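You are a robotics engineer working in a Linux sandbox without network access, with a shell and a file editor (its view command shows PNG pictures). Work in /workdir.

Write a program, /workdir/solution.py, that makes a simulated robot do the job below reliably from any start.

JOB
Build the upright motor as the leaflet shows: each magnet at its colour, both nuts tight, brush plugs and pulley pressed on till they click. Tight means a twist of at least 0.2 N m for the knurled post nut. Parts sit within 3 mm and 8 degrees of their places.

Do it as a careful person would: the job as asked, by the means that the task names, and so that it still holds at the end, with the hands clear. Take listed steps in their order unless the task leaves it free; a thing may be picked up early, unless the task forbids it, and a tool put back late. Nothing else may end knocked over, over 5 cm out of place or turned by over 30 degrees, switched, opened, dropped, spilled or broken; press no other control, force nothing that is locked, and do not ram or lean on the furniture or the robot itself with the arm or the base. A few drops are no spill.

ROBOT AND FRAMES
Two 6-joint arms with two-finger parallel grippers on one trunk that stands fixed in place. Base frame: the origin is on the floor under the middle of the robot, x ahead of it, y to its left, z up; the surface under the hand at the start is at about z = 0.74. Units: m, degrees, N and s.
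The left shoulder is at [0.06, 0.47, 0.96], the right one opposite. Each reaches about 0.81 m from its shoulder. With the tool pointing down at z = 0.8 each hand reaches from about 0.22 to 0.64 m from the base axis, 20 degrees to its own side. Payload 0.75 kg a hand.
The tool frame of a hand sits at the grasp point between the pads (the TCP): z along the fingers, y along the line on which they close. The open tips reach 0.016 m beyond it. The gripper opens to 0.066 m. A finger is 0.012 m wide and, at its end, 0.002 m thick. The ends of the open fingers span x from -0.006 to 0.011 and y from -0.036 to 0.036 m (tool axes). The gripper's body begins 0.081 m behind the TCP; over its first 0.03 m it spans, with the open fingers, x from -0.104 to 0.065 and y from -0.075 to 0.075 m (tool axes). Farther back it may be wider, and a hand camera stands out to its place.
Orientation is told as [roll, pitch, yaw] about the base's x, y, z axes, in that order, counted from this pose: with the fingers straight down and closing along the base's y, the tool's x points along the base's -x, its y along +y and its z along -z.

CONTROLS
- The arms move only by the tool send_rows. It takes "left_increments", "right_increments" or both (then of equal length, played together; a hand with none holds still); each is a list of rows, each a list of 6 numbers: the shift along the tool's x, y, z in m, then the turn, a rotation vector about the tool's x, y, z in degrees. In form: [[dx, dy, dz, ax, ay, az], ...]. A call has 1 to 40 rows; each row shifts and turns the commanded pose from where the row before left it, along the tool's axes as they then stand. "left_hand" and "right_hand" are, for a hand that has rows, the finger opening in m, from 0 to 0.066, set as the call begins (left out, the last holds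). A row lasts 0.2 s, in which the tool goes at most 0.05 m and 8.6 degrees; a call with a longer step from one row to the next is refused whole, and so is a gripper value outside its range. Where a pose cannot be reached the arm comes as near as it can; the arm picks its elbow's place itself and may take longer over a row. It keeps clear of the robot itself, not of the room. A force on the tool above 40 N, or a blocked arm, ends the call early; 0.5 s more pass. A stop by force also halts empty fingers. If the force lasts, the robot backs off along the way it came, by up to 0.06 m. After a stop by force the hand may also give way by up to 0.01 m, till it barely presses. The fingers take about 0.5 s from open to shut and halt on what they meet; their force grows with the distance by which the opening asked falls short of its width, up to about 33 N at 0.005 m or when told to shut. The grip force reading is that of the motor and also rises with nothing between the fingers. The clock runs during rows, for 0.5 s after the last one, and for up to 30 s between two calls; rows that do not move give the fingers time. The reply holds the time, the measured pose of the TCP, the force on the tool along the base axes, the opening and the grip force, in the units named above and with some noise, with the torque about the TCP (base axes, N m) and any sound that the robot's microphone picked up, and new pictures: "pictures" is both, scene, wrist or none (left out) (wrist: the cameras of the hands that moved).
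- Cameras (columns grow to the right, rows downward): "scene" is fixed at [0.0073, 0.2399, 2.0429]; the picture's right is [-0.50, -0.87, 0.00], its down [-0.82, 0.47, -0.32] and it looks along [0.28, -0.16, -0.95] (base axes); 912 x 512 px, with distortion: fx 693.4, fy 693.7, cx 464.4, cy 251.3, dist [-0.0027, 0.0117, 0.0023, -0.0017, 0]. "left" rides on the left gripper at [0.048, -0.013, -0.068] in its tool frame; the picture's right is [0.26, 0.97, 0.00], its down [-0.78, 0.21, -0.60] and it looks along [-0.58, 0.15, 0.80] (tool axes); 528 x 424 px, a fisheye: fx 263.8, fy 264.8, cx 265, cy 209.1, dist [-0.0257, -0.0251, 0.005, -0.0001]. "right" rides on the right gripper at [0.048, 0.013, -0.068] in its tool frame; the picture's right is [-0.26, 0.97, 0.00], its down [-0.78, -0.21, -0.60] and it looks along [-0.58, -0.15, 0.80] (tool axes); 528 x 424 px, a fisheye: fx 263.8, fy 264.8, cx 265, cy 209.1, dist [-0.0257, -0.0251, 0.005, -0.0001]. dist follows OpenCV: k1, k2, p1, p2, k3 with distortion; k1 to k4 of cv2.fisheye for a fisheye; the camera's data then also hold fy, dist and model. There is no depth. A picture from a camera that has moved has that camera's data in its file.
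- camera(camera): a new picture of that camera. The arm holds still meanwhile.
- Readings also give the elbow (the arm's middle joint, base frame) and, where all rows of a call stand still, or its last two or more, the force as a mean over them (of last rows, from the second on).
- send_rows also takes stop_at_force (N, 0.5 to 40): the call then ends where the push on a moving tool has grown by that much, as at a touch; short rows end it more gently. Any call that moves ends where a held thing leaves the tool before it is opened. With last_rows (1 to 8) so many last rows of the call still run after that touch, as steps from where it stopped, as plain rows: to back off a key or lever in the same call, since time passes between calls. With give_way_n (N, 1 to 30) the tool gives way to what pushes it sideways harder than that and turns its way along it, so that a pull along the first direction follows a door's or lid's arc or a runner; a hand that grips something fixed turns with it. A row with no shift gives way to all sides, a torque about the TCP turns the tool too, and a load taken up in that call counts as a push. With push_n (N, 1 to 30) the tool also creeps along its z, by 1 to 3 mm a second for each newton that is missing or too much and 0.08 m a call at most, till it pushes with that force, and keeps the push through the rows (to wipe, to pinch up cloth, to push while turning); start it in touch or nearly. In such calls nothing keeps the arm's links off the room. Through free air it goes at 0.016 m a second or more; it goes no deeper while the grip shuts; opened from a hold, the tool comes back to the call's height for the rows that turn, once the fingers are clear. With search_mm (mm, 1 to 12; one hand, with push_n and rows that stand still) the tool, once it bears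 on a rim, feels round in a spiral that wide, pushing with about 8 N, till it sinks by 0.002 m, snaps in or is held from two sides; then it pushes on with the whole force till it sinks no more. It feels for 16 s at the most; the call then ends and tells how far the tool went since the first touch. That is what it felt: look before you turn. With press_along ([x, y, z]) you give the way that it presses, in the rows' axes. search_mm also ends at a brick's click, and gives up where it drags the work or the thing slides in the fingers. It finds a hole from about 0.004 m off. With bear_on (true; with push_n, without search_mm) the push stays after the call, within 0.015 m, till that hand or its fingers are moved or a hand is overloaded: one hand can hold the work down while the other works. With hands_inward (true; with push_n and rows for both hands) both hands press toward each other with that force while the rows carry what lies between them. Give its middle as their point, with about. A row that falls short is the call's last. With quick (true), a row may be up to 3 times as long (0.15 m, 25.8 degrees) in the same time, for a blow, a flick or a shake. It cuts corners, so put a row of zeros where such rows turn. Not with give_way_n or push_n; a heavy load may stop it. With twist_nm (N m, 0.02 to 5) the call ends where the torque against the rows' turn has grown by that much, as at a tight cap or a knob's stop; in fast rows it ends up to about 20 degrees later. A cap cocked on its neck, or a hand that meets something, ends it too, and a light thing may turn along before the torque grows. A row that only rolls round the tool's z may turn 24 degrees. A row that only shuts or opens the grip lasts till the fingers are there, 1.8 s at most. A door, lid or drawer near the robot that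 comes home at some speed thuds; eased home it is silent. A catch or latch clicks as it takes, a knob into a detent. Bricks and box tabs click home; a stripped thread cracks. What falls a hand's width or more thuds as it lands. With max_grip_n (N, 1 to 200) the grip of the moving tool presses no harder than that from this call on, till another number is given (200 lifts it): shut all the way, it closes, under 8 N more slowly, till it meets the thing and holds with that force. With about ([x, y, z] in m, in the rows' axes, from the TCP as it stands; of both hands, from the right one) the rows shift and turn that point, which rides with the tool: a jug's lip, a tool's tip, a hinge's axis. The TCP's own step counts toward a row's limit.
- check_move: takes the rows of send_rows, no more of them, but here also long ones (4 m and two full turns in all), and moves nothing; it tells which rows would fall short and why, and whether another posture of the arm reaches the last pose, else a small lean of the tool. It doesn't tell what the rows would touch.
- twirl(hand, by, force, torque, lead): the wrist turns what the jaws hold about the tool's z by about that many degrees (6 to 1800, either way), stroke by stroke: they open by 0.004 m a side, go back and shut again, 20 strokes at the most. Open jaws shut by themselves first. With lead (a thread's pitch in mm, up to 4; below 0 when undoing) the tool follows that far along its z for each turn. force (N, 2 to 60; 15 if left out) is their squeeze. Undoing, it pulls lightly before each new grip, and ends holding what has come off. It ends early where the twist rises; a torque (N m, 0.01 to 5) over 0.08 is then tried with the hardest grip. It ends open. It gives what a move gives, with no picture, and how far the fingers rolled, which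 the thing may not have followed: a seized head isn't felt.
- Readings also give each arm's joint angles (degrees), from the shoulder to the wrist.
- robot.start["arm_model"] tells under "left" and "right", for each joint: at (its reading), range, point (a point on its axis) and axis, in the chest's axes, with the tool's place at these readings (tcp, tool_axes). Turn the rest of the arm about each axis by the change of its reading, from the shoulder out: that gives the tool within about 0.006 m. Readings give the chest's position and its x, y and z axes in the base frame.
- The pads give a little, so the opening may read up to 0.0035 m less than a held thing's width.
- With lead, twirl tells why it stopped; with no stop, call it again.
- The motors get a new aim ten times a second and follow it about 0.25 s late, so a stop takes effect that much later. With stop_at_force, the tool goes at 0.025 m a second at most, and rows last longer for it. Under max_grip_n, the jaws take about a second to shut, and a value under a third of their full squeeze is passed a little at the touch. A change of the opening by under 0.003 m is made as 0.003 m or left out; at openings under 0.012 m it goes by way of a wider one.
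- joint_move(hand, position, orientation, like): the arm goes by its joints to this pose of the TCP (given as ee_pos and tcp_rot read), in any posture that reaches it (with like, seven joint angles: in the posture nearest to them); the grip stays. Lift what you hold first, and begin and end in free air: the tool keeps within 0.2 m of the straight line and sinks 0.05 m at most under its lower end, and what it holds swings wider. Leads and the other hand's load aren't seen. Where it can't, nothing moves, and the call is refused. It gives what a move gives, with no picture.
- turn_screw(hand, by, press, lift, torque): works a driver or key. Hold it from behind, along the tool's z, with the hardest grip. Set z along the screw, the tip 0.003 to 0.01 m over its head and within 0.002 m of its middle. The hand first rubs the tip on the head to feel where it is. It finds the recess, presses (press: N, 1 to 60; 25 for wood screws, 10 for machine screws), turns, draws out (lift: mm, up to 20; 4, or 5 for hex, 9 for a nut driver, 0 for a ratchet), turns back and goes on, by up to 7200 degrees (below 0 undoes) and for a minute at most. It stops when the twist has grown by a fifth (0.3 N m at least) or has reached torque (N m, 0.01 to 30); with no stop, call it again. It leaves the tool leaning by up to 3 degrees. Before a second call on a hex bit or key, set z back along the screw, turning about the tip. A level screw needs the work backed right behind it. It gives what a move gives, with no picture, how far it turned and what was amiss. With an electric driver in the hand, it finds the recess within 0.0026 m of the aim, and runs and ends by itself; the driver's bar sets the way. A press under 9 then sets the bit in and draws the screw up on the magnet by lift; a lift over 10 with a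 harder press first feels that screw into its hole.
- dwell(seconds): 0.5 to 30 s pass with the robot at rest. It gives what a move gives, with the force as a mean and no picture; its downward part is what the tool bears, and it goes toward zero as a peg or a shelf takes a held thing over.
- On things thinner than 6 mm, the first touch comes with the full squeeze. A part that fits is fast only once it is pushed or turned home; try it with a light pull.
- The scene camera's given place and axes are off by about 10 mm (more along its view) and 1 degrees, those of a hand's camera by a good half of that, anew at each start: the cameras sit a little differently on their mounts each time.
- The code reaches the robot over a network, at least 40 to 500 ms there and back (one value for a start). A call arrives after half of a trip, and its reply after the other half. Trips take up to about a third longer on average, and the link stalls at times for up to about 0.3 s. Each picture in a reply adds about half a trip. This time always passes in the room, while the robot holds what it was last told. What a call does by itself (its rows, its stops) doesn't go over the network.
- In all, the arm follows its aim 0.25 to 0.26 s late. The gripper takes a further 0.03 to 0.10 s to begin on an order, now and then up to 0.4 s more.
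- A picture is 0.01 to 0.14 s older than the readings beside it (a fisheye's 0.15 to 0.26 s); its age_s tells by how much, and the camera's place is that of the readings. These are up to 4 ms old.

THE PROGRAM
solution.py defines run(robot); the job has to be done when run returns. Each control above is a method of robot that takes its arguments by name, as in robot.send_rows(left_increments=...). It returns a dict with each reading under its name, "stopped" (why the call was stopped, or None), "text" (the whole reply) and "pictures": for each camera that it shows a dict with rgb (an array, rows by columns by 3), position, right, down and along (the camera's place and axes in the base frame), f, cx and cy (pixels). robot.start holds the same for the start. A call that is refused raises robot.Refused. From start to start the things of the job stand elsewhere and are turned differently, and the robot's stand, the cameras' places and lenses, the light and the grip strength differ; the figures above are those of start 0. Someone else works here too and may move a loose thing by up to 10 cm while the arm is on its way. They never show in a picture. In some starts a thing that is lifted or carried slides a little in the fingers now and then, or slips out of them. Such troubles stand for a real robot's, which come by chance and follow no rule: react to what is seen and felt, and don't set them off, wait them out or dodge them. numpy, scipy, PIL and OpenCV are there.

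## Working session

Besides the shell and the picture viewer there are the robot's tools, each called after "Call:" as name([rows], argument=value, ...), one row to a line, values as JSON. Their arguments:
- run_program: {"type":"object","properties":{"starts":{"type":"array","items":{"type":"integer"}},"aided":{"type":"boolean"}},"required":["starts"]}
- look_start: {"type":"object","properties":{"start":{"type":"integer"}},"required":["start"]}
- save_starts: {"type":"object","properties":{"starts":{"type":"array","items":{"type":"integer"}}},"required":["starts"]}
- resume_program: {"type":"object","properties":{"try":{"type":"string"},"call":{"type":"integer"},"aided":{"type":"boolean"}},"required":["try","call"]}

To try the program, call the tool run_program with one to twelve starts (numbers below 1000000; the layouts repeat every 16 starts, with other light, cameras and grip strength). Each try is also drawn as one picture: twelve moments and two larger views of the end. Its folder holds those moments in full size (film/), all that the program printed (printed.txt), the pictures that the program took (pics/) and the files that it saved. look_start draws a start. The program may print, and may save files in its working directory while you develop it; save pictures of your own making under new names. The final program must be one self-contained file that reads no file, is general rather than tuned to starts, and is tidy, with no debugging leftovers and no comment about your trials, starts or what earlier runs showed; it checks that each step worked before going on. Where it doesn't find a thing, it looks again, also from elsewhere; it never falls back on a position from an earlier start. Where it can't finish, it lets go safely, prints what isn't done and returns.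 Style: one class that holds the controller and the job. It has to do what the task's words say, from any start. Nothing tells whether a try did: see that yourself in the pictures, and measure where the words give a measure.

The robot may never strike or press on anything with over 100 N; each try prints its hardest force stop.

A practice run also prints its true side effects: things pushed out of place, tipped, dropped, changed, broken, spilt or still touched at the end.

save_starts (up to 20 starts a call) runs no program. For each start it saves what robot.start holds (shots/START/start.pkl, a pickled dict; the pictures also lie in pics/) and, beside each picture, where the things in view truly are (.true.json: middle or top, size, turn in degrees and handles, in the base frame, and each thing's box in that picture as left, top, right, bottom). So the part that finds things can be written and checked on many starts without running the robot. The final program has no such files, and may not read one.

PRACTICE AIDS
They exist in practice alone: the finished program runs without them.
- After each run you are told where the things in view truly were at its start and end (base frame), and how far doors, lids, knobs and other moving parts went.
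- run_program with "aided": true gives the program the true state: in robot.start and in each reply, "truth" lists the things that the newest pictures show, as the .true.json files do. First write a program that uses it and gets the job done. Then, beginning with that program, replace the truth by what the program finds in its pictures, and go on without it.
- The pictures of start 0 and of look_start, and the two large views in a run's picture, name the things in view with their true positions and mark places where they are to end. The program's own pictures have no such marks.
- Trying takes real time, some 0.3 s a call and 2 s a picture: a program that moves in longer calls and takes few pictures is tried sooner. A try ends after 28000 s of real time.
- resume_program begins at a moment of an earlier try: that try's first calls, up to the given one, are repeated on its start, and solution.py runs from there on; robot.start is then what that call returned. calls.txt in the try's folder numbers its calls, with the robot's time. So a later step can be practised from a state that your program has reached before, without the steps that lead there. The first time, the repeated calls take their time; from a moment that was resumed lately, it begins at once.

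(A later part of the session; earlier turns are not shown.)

View /workdir/v/b.png

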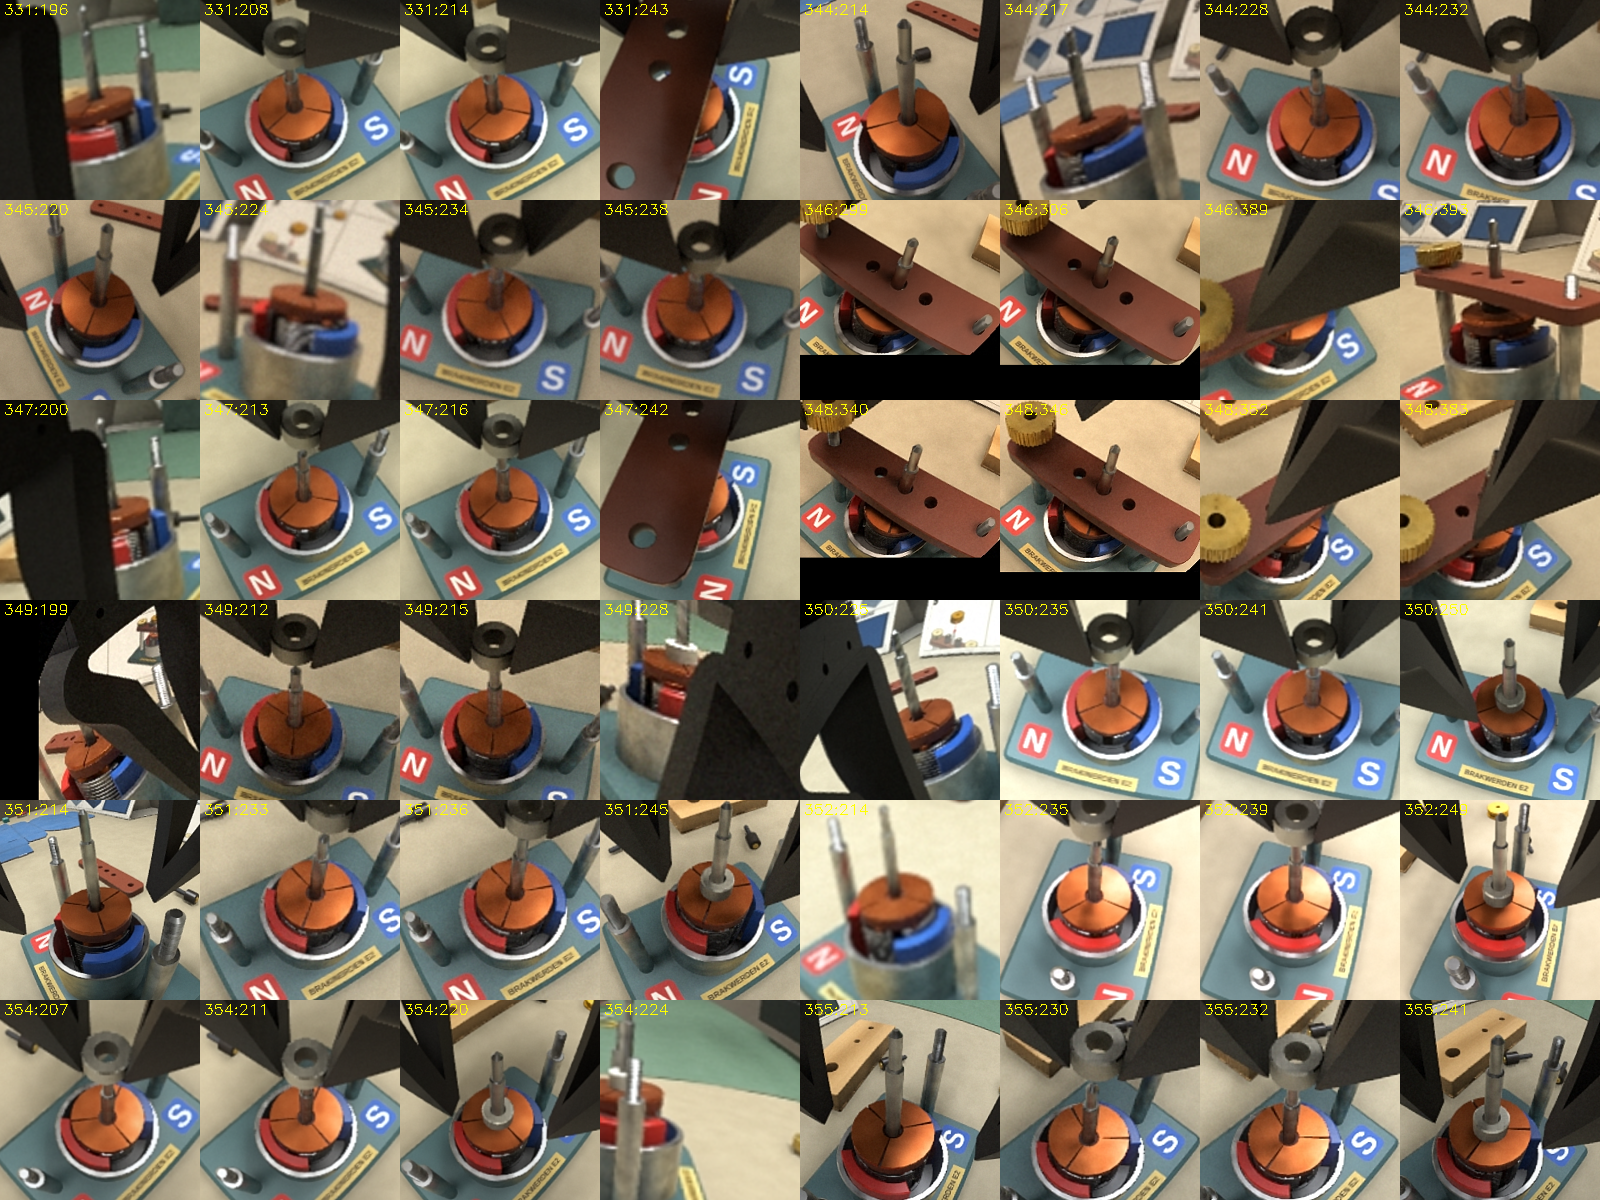

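```bash
cd /workdir && python3 - <<'E'
import glob,cv2,numpy as np
def after(s,n,k):
    return [f for f in sorted(glob.glob(f'/workdir/runs/062_start{s}/pics/*.png')) if int(f.split('/')[-1][:3])>n][:k]
fs=after(331,214,1)+after(344,232,1)+after(345,238,1)+after(347,216,1)+after(346,215,8)+after(348,215,8)+after(355,295,8)
ims=[]
for f in fs:
    im=cv2.resize(cv2.imread(f)[::-1,::-1][100:424,70:458],(228,190),interpolation=cv2.INTER_AREA); cv2.putText(im,f.split('start')[1][:3]+':'+f.split('/')[-1][:3],(3,14),0,.5,(0,255,255),1); ims.append(im)
cv2.imwrite('/workdir/v/b.png',np.vstack([np.hstack(ims[i:i+7]) for i in range(0,28,7)]))
E
```

```text
(no output)
```

View /workdir/v/b.png

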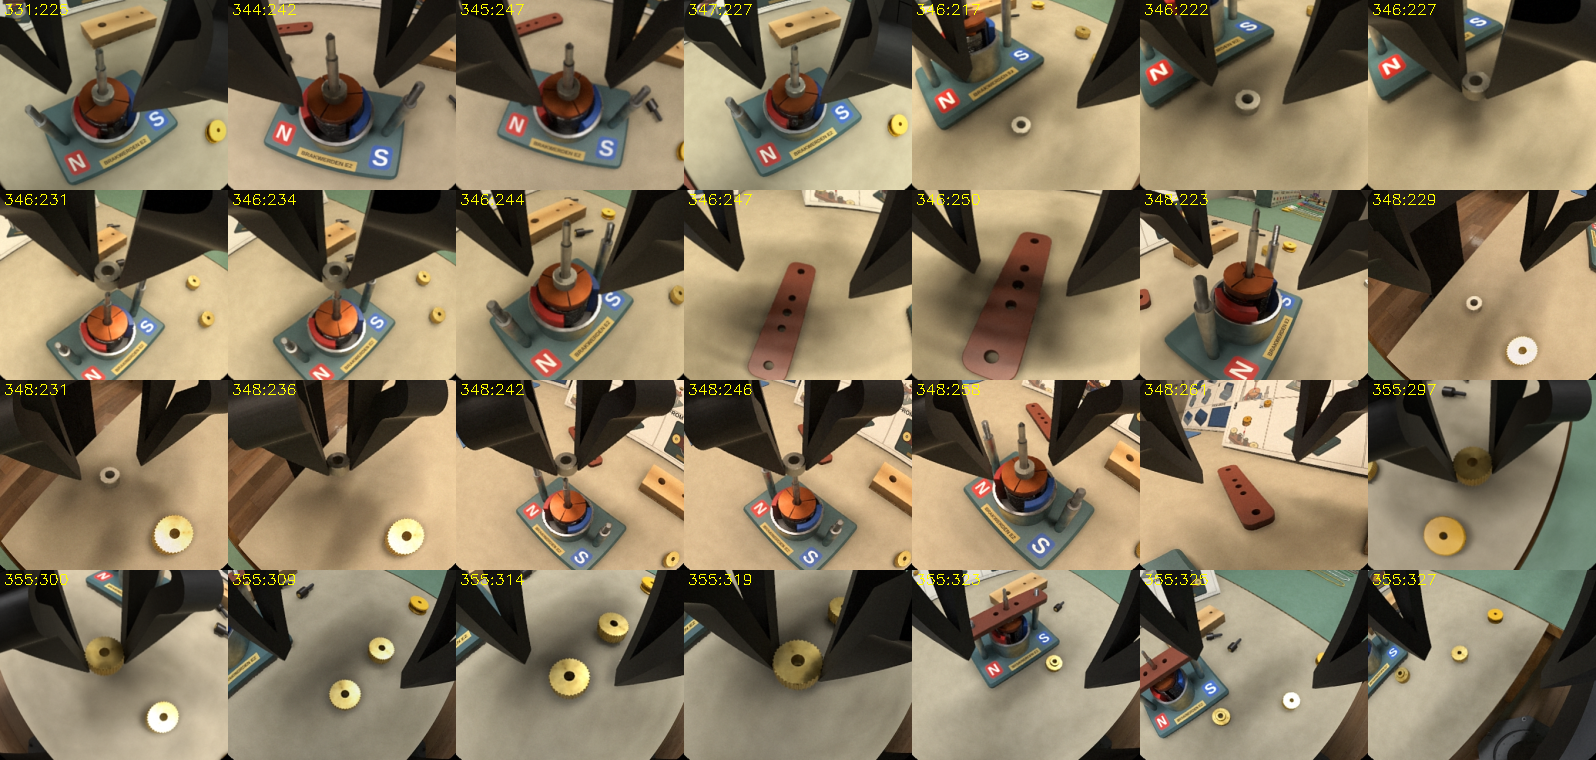

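```bash
cd /workdir && python3 - <<'E'
import glob,cv2,numpy as np
ims=[]
for s in (331,344,345,346,347,348,349,350,351,352,354,355):
    f=sorted(glob.glob(f'/workdir/runs/062_start{s}/pics/*.png'))[-1]
    im=cv2.resize(cv2.imread(f)[::-1,::-1][140:400,100:428],(394,312),interpolation=cv2.INTER_CUBIC); cv2.putText(im,str(s),(3,14),0,.5,(0,255,255),1); ims.append(im)
cv2.imwrite('/workdir/v/b.png',np.vstack([np.hstack(ims[i:i+4]) for i in range(0,12,4)]))
E
cmp solution.py runs/062_start355/solution.py && echo same; grep -n -i "open(\|truth\|debug\|pickle\|start [0-9]\|trial" solution.py; grep -n "^import\|^from\|^class" solution.py; sed -n 1,12p solution.py; grep -n "TWIST" solution.py | head -2
```

```text
same
2:from functools import cache
3:from itertools import product
4:from types import SimpleNamespace as Record
6:import cv2
7:import numpy as np
8:from scipy.optimize import least_squares
9:from scipy.spatial import ConvexHull, Delaunay, KDTree
10:from scipy.spatial.transform import Rotation
827:class MotorBuilder:
"""Builds the upright motor. Lengths are in mm and angles in degrees; poses are 4 x 4 matrices."""
from functools import cache
from itertools import product
from types import SimpleNamespace as Record

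import cv2
import numpy as np
from scipy.optimize import least_squares
from scipy.spatial import ConvexHull, Delaunay, KDTree
from scipy.spatial.transform import Rotation

# ------------------------------------------------------------------ poses and arm kinematics
797:TIGHT_TWIST, AMPLE_TWIST = 0.2, 0.31  # N m
1788:        while len(twists) < 12 and max(twists) < AMPLE_TWIST and self.opening(hand) > NUT.width - 4:
```

View /workdir/v/b.png

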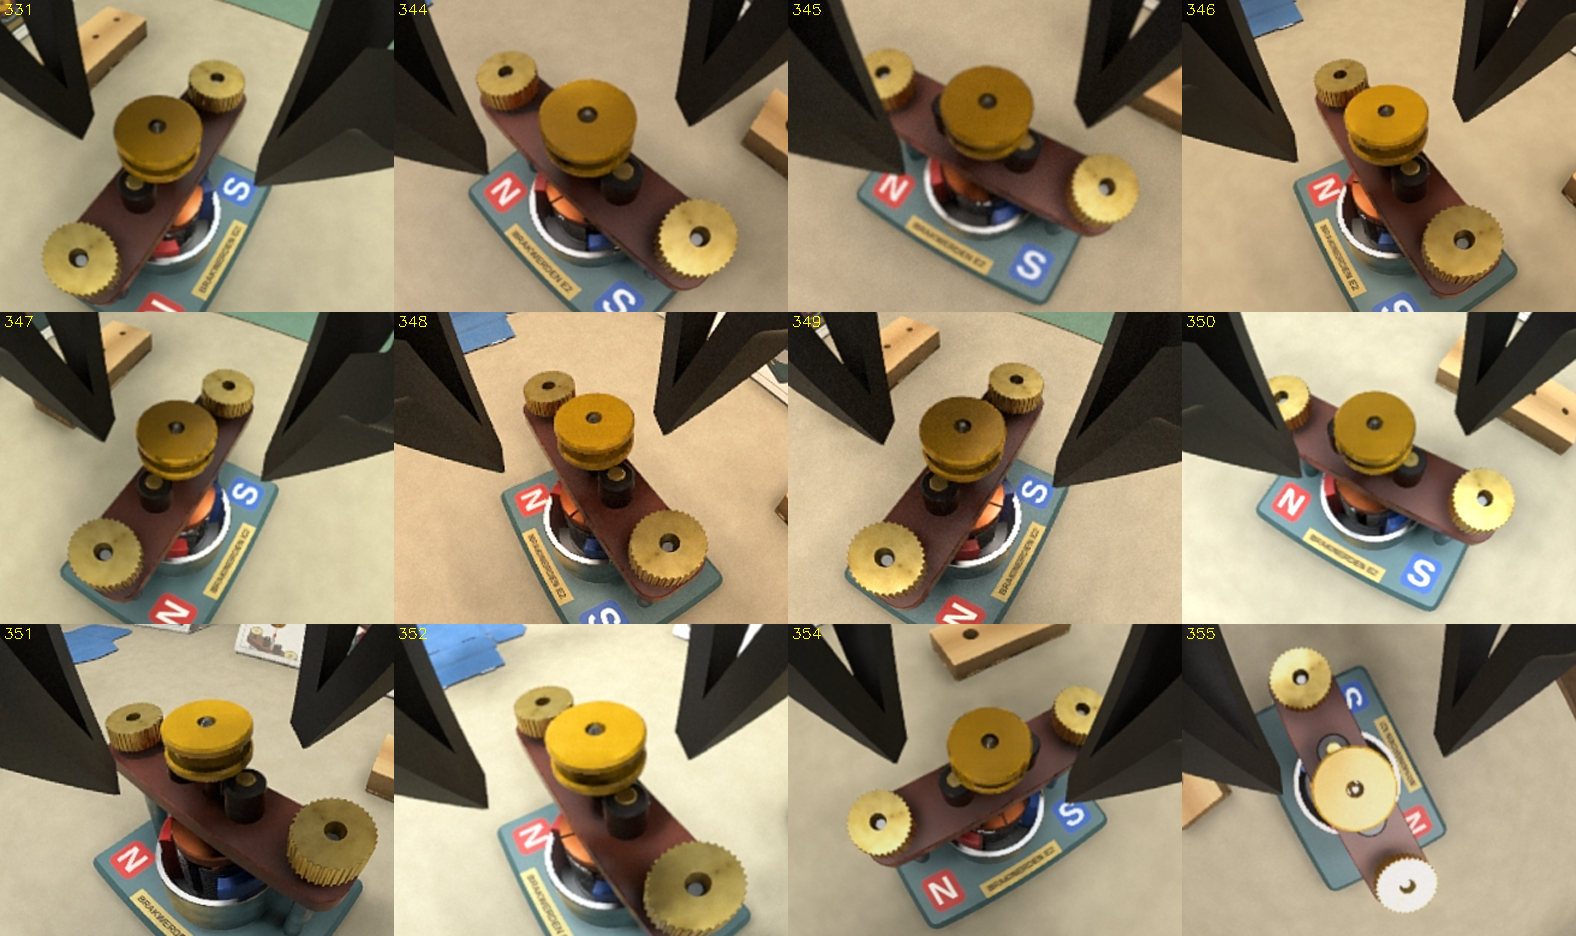

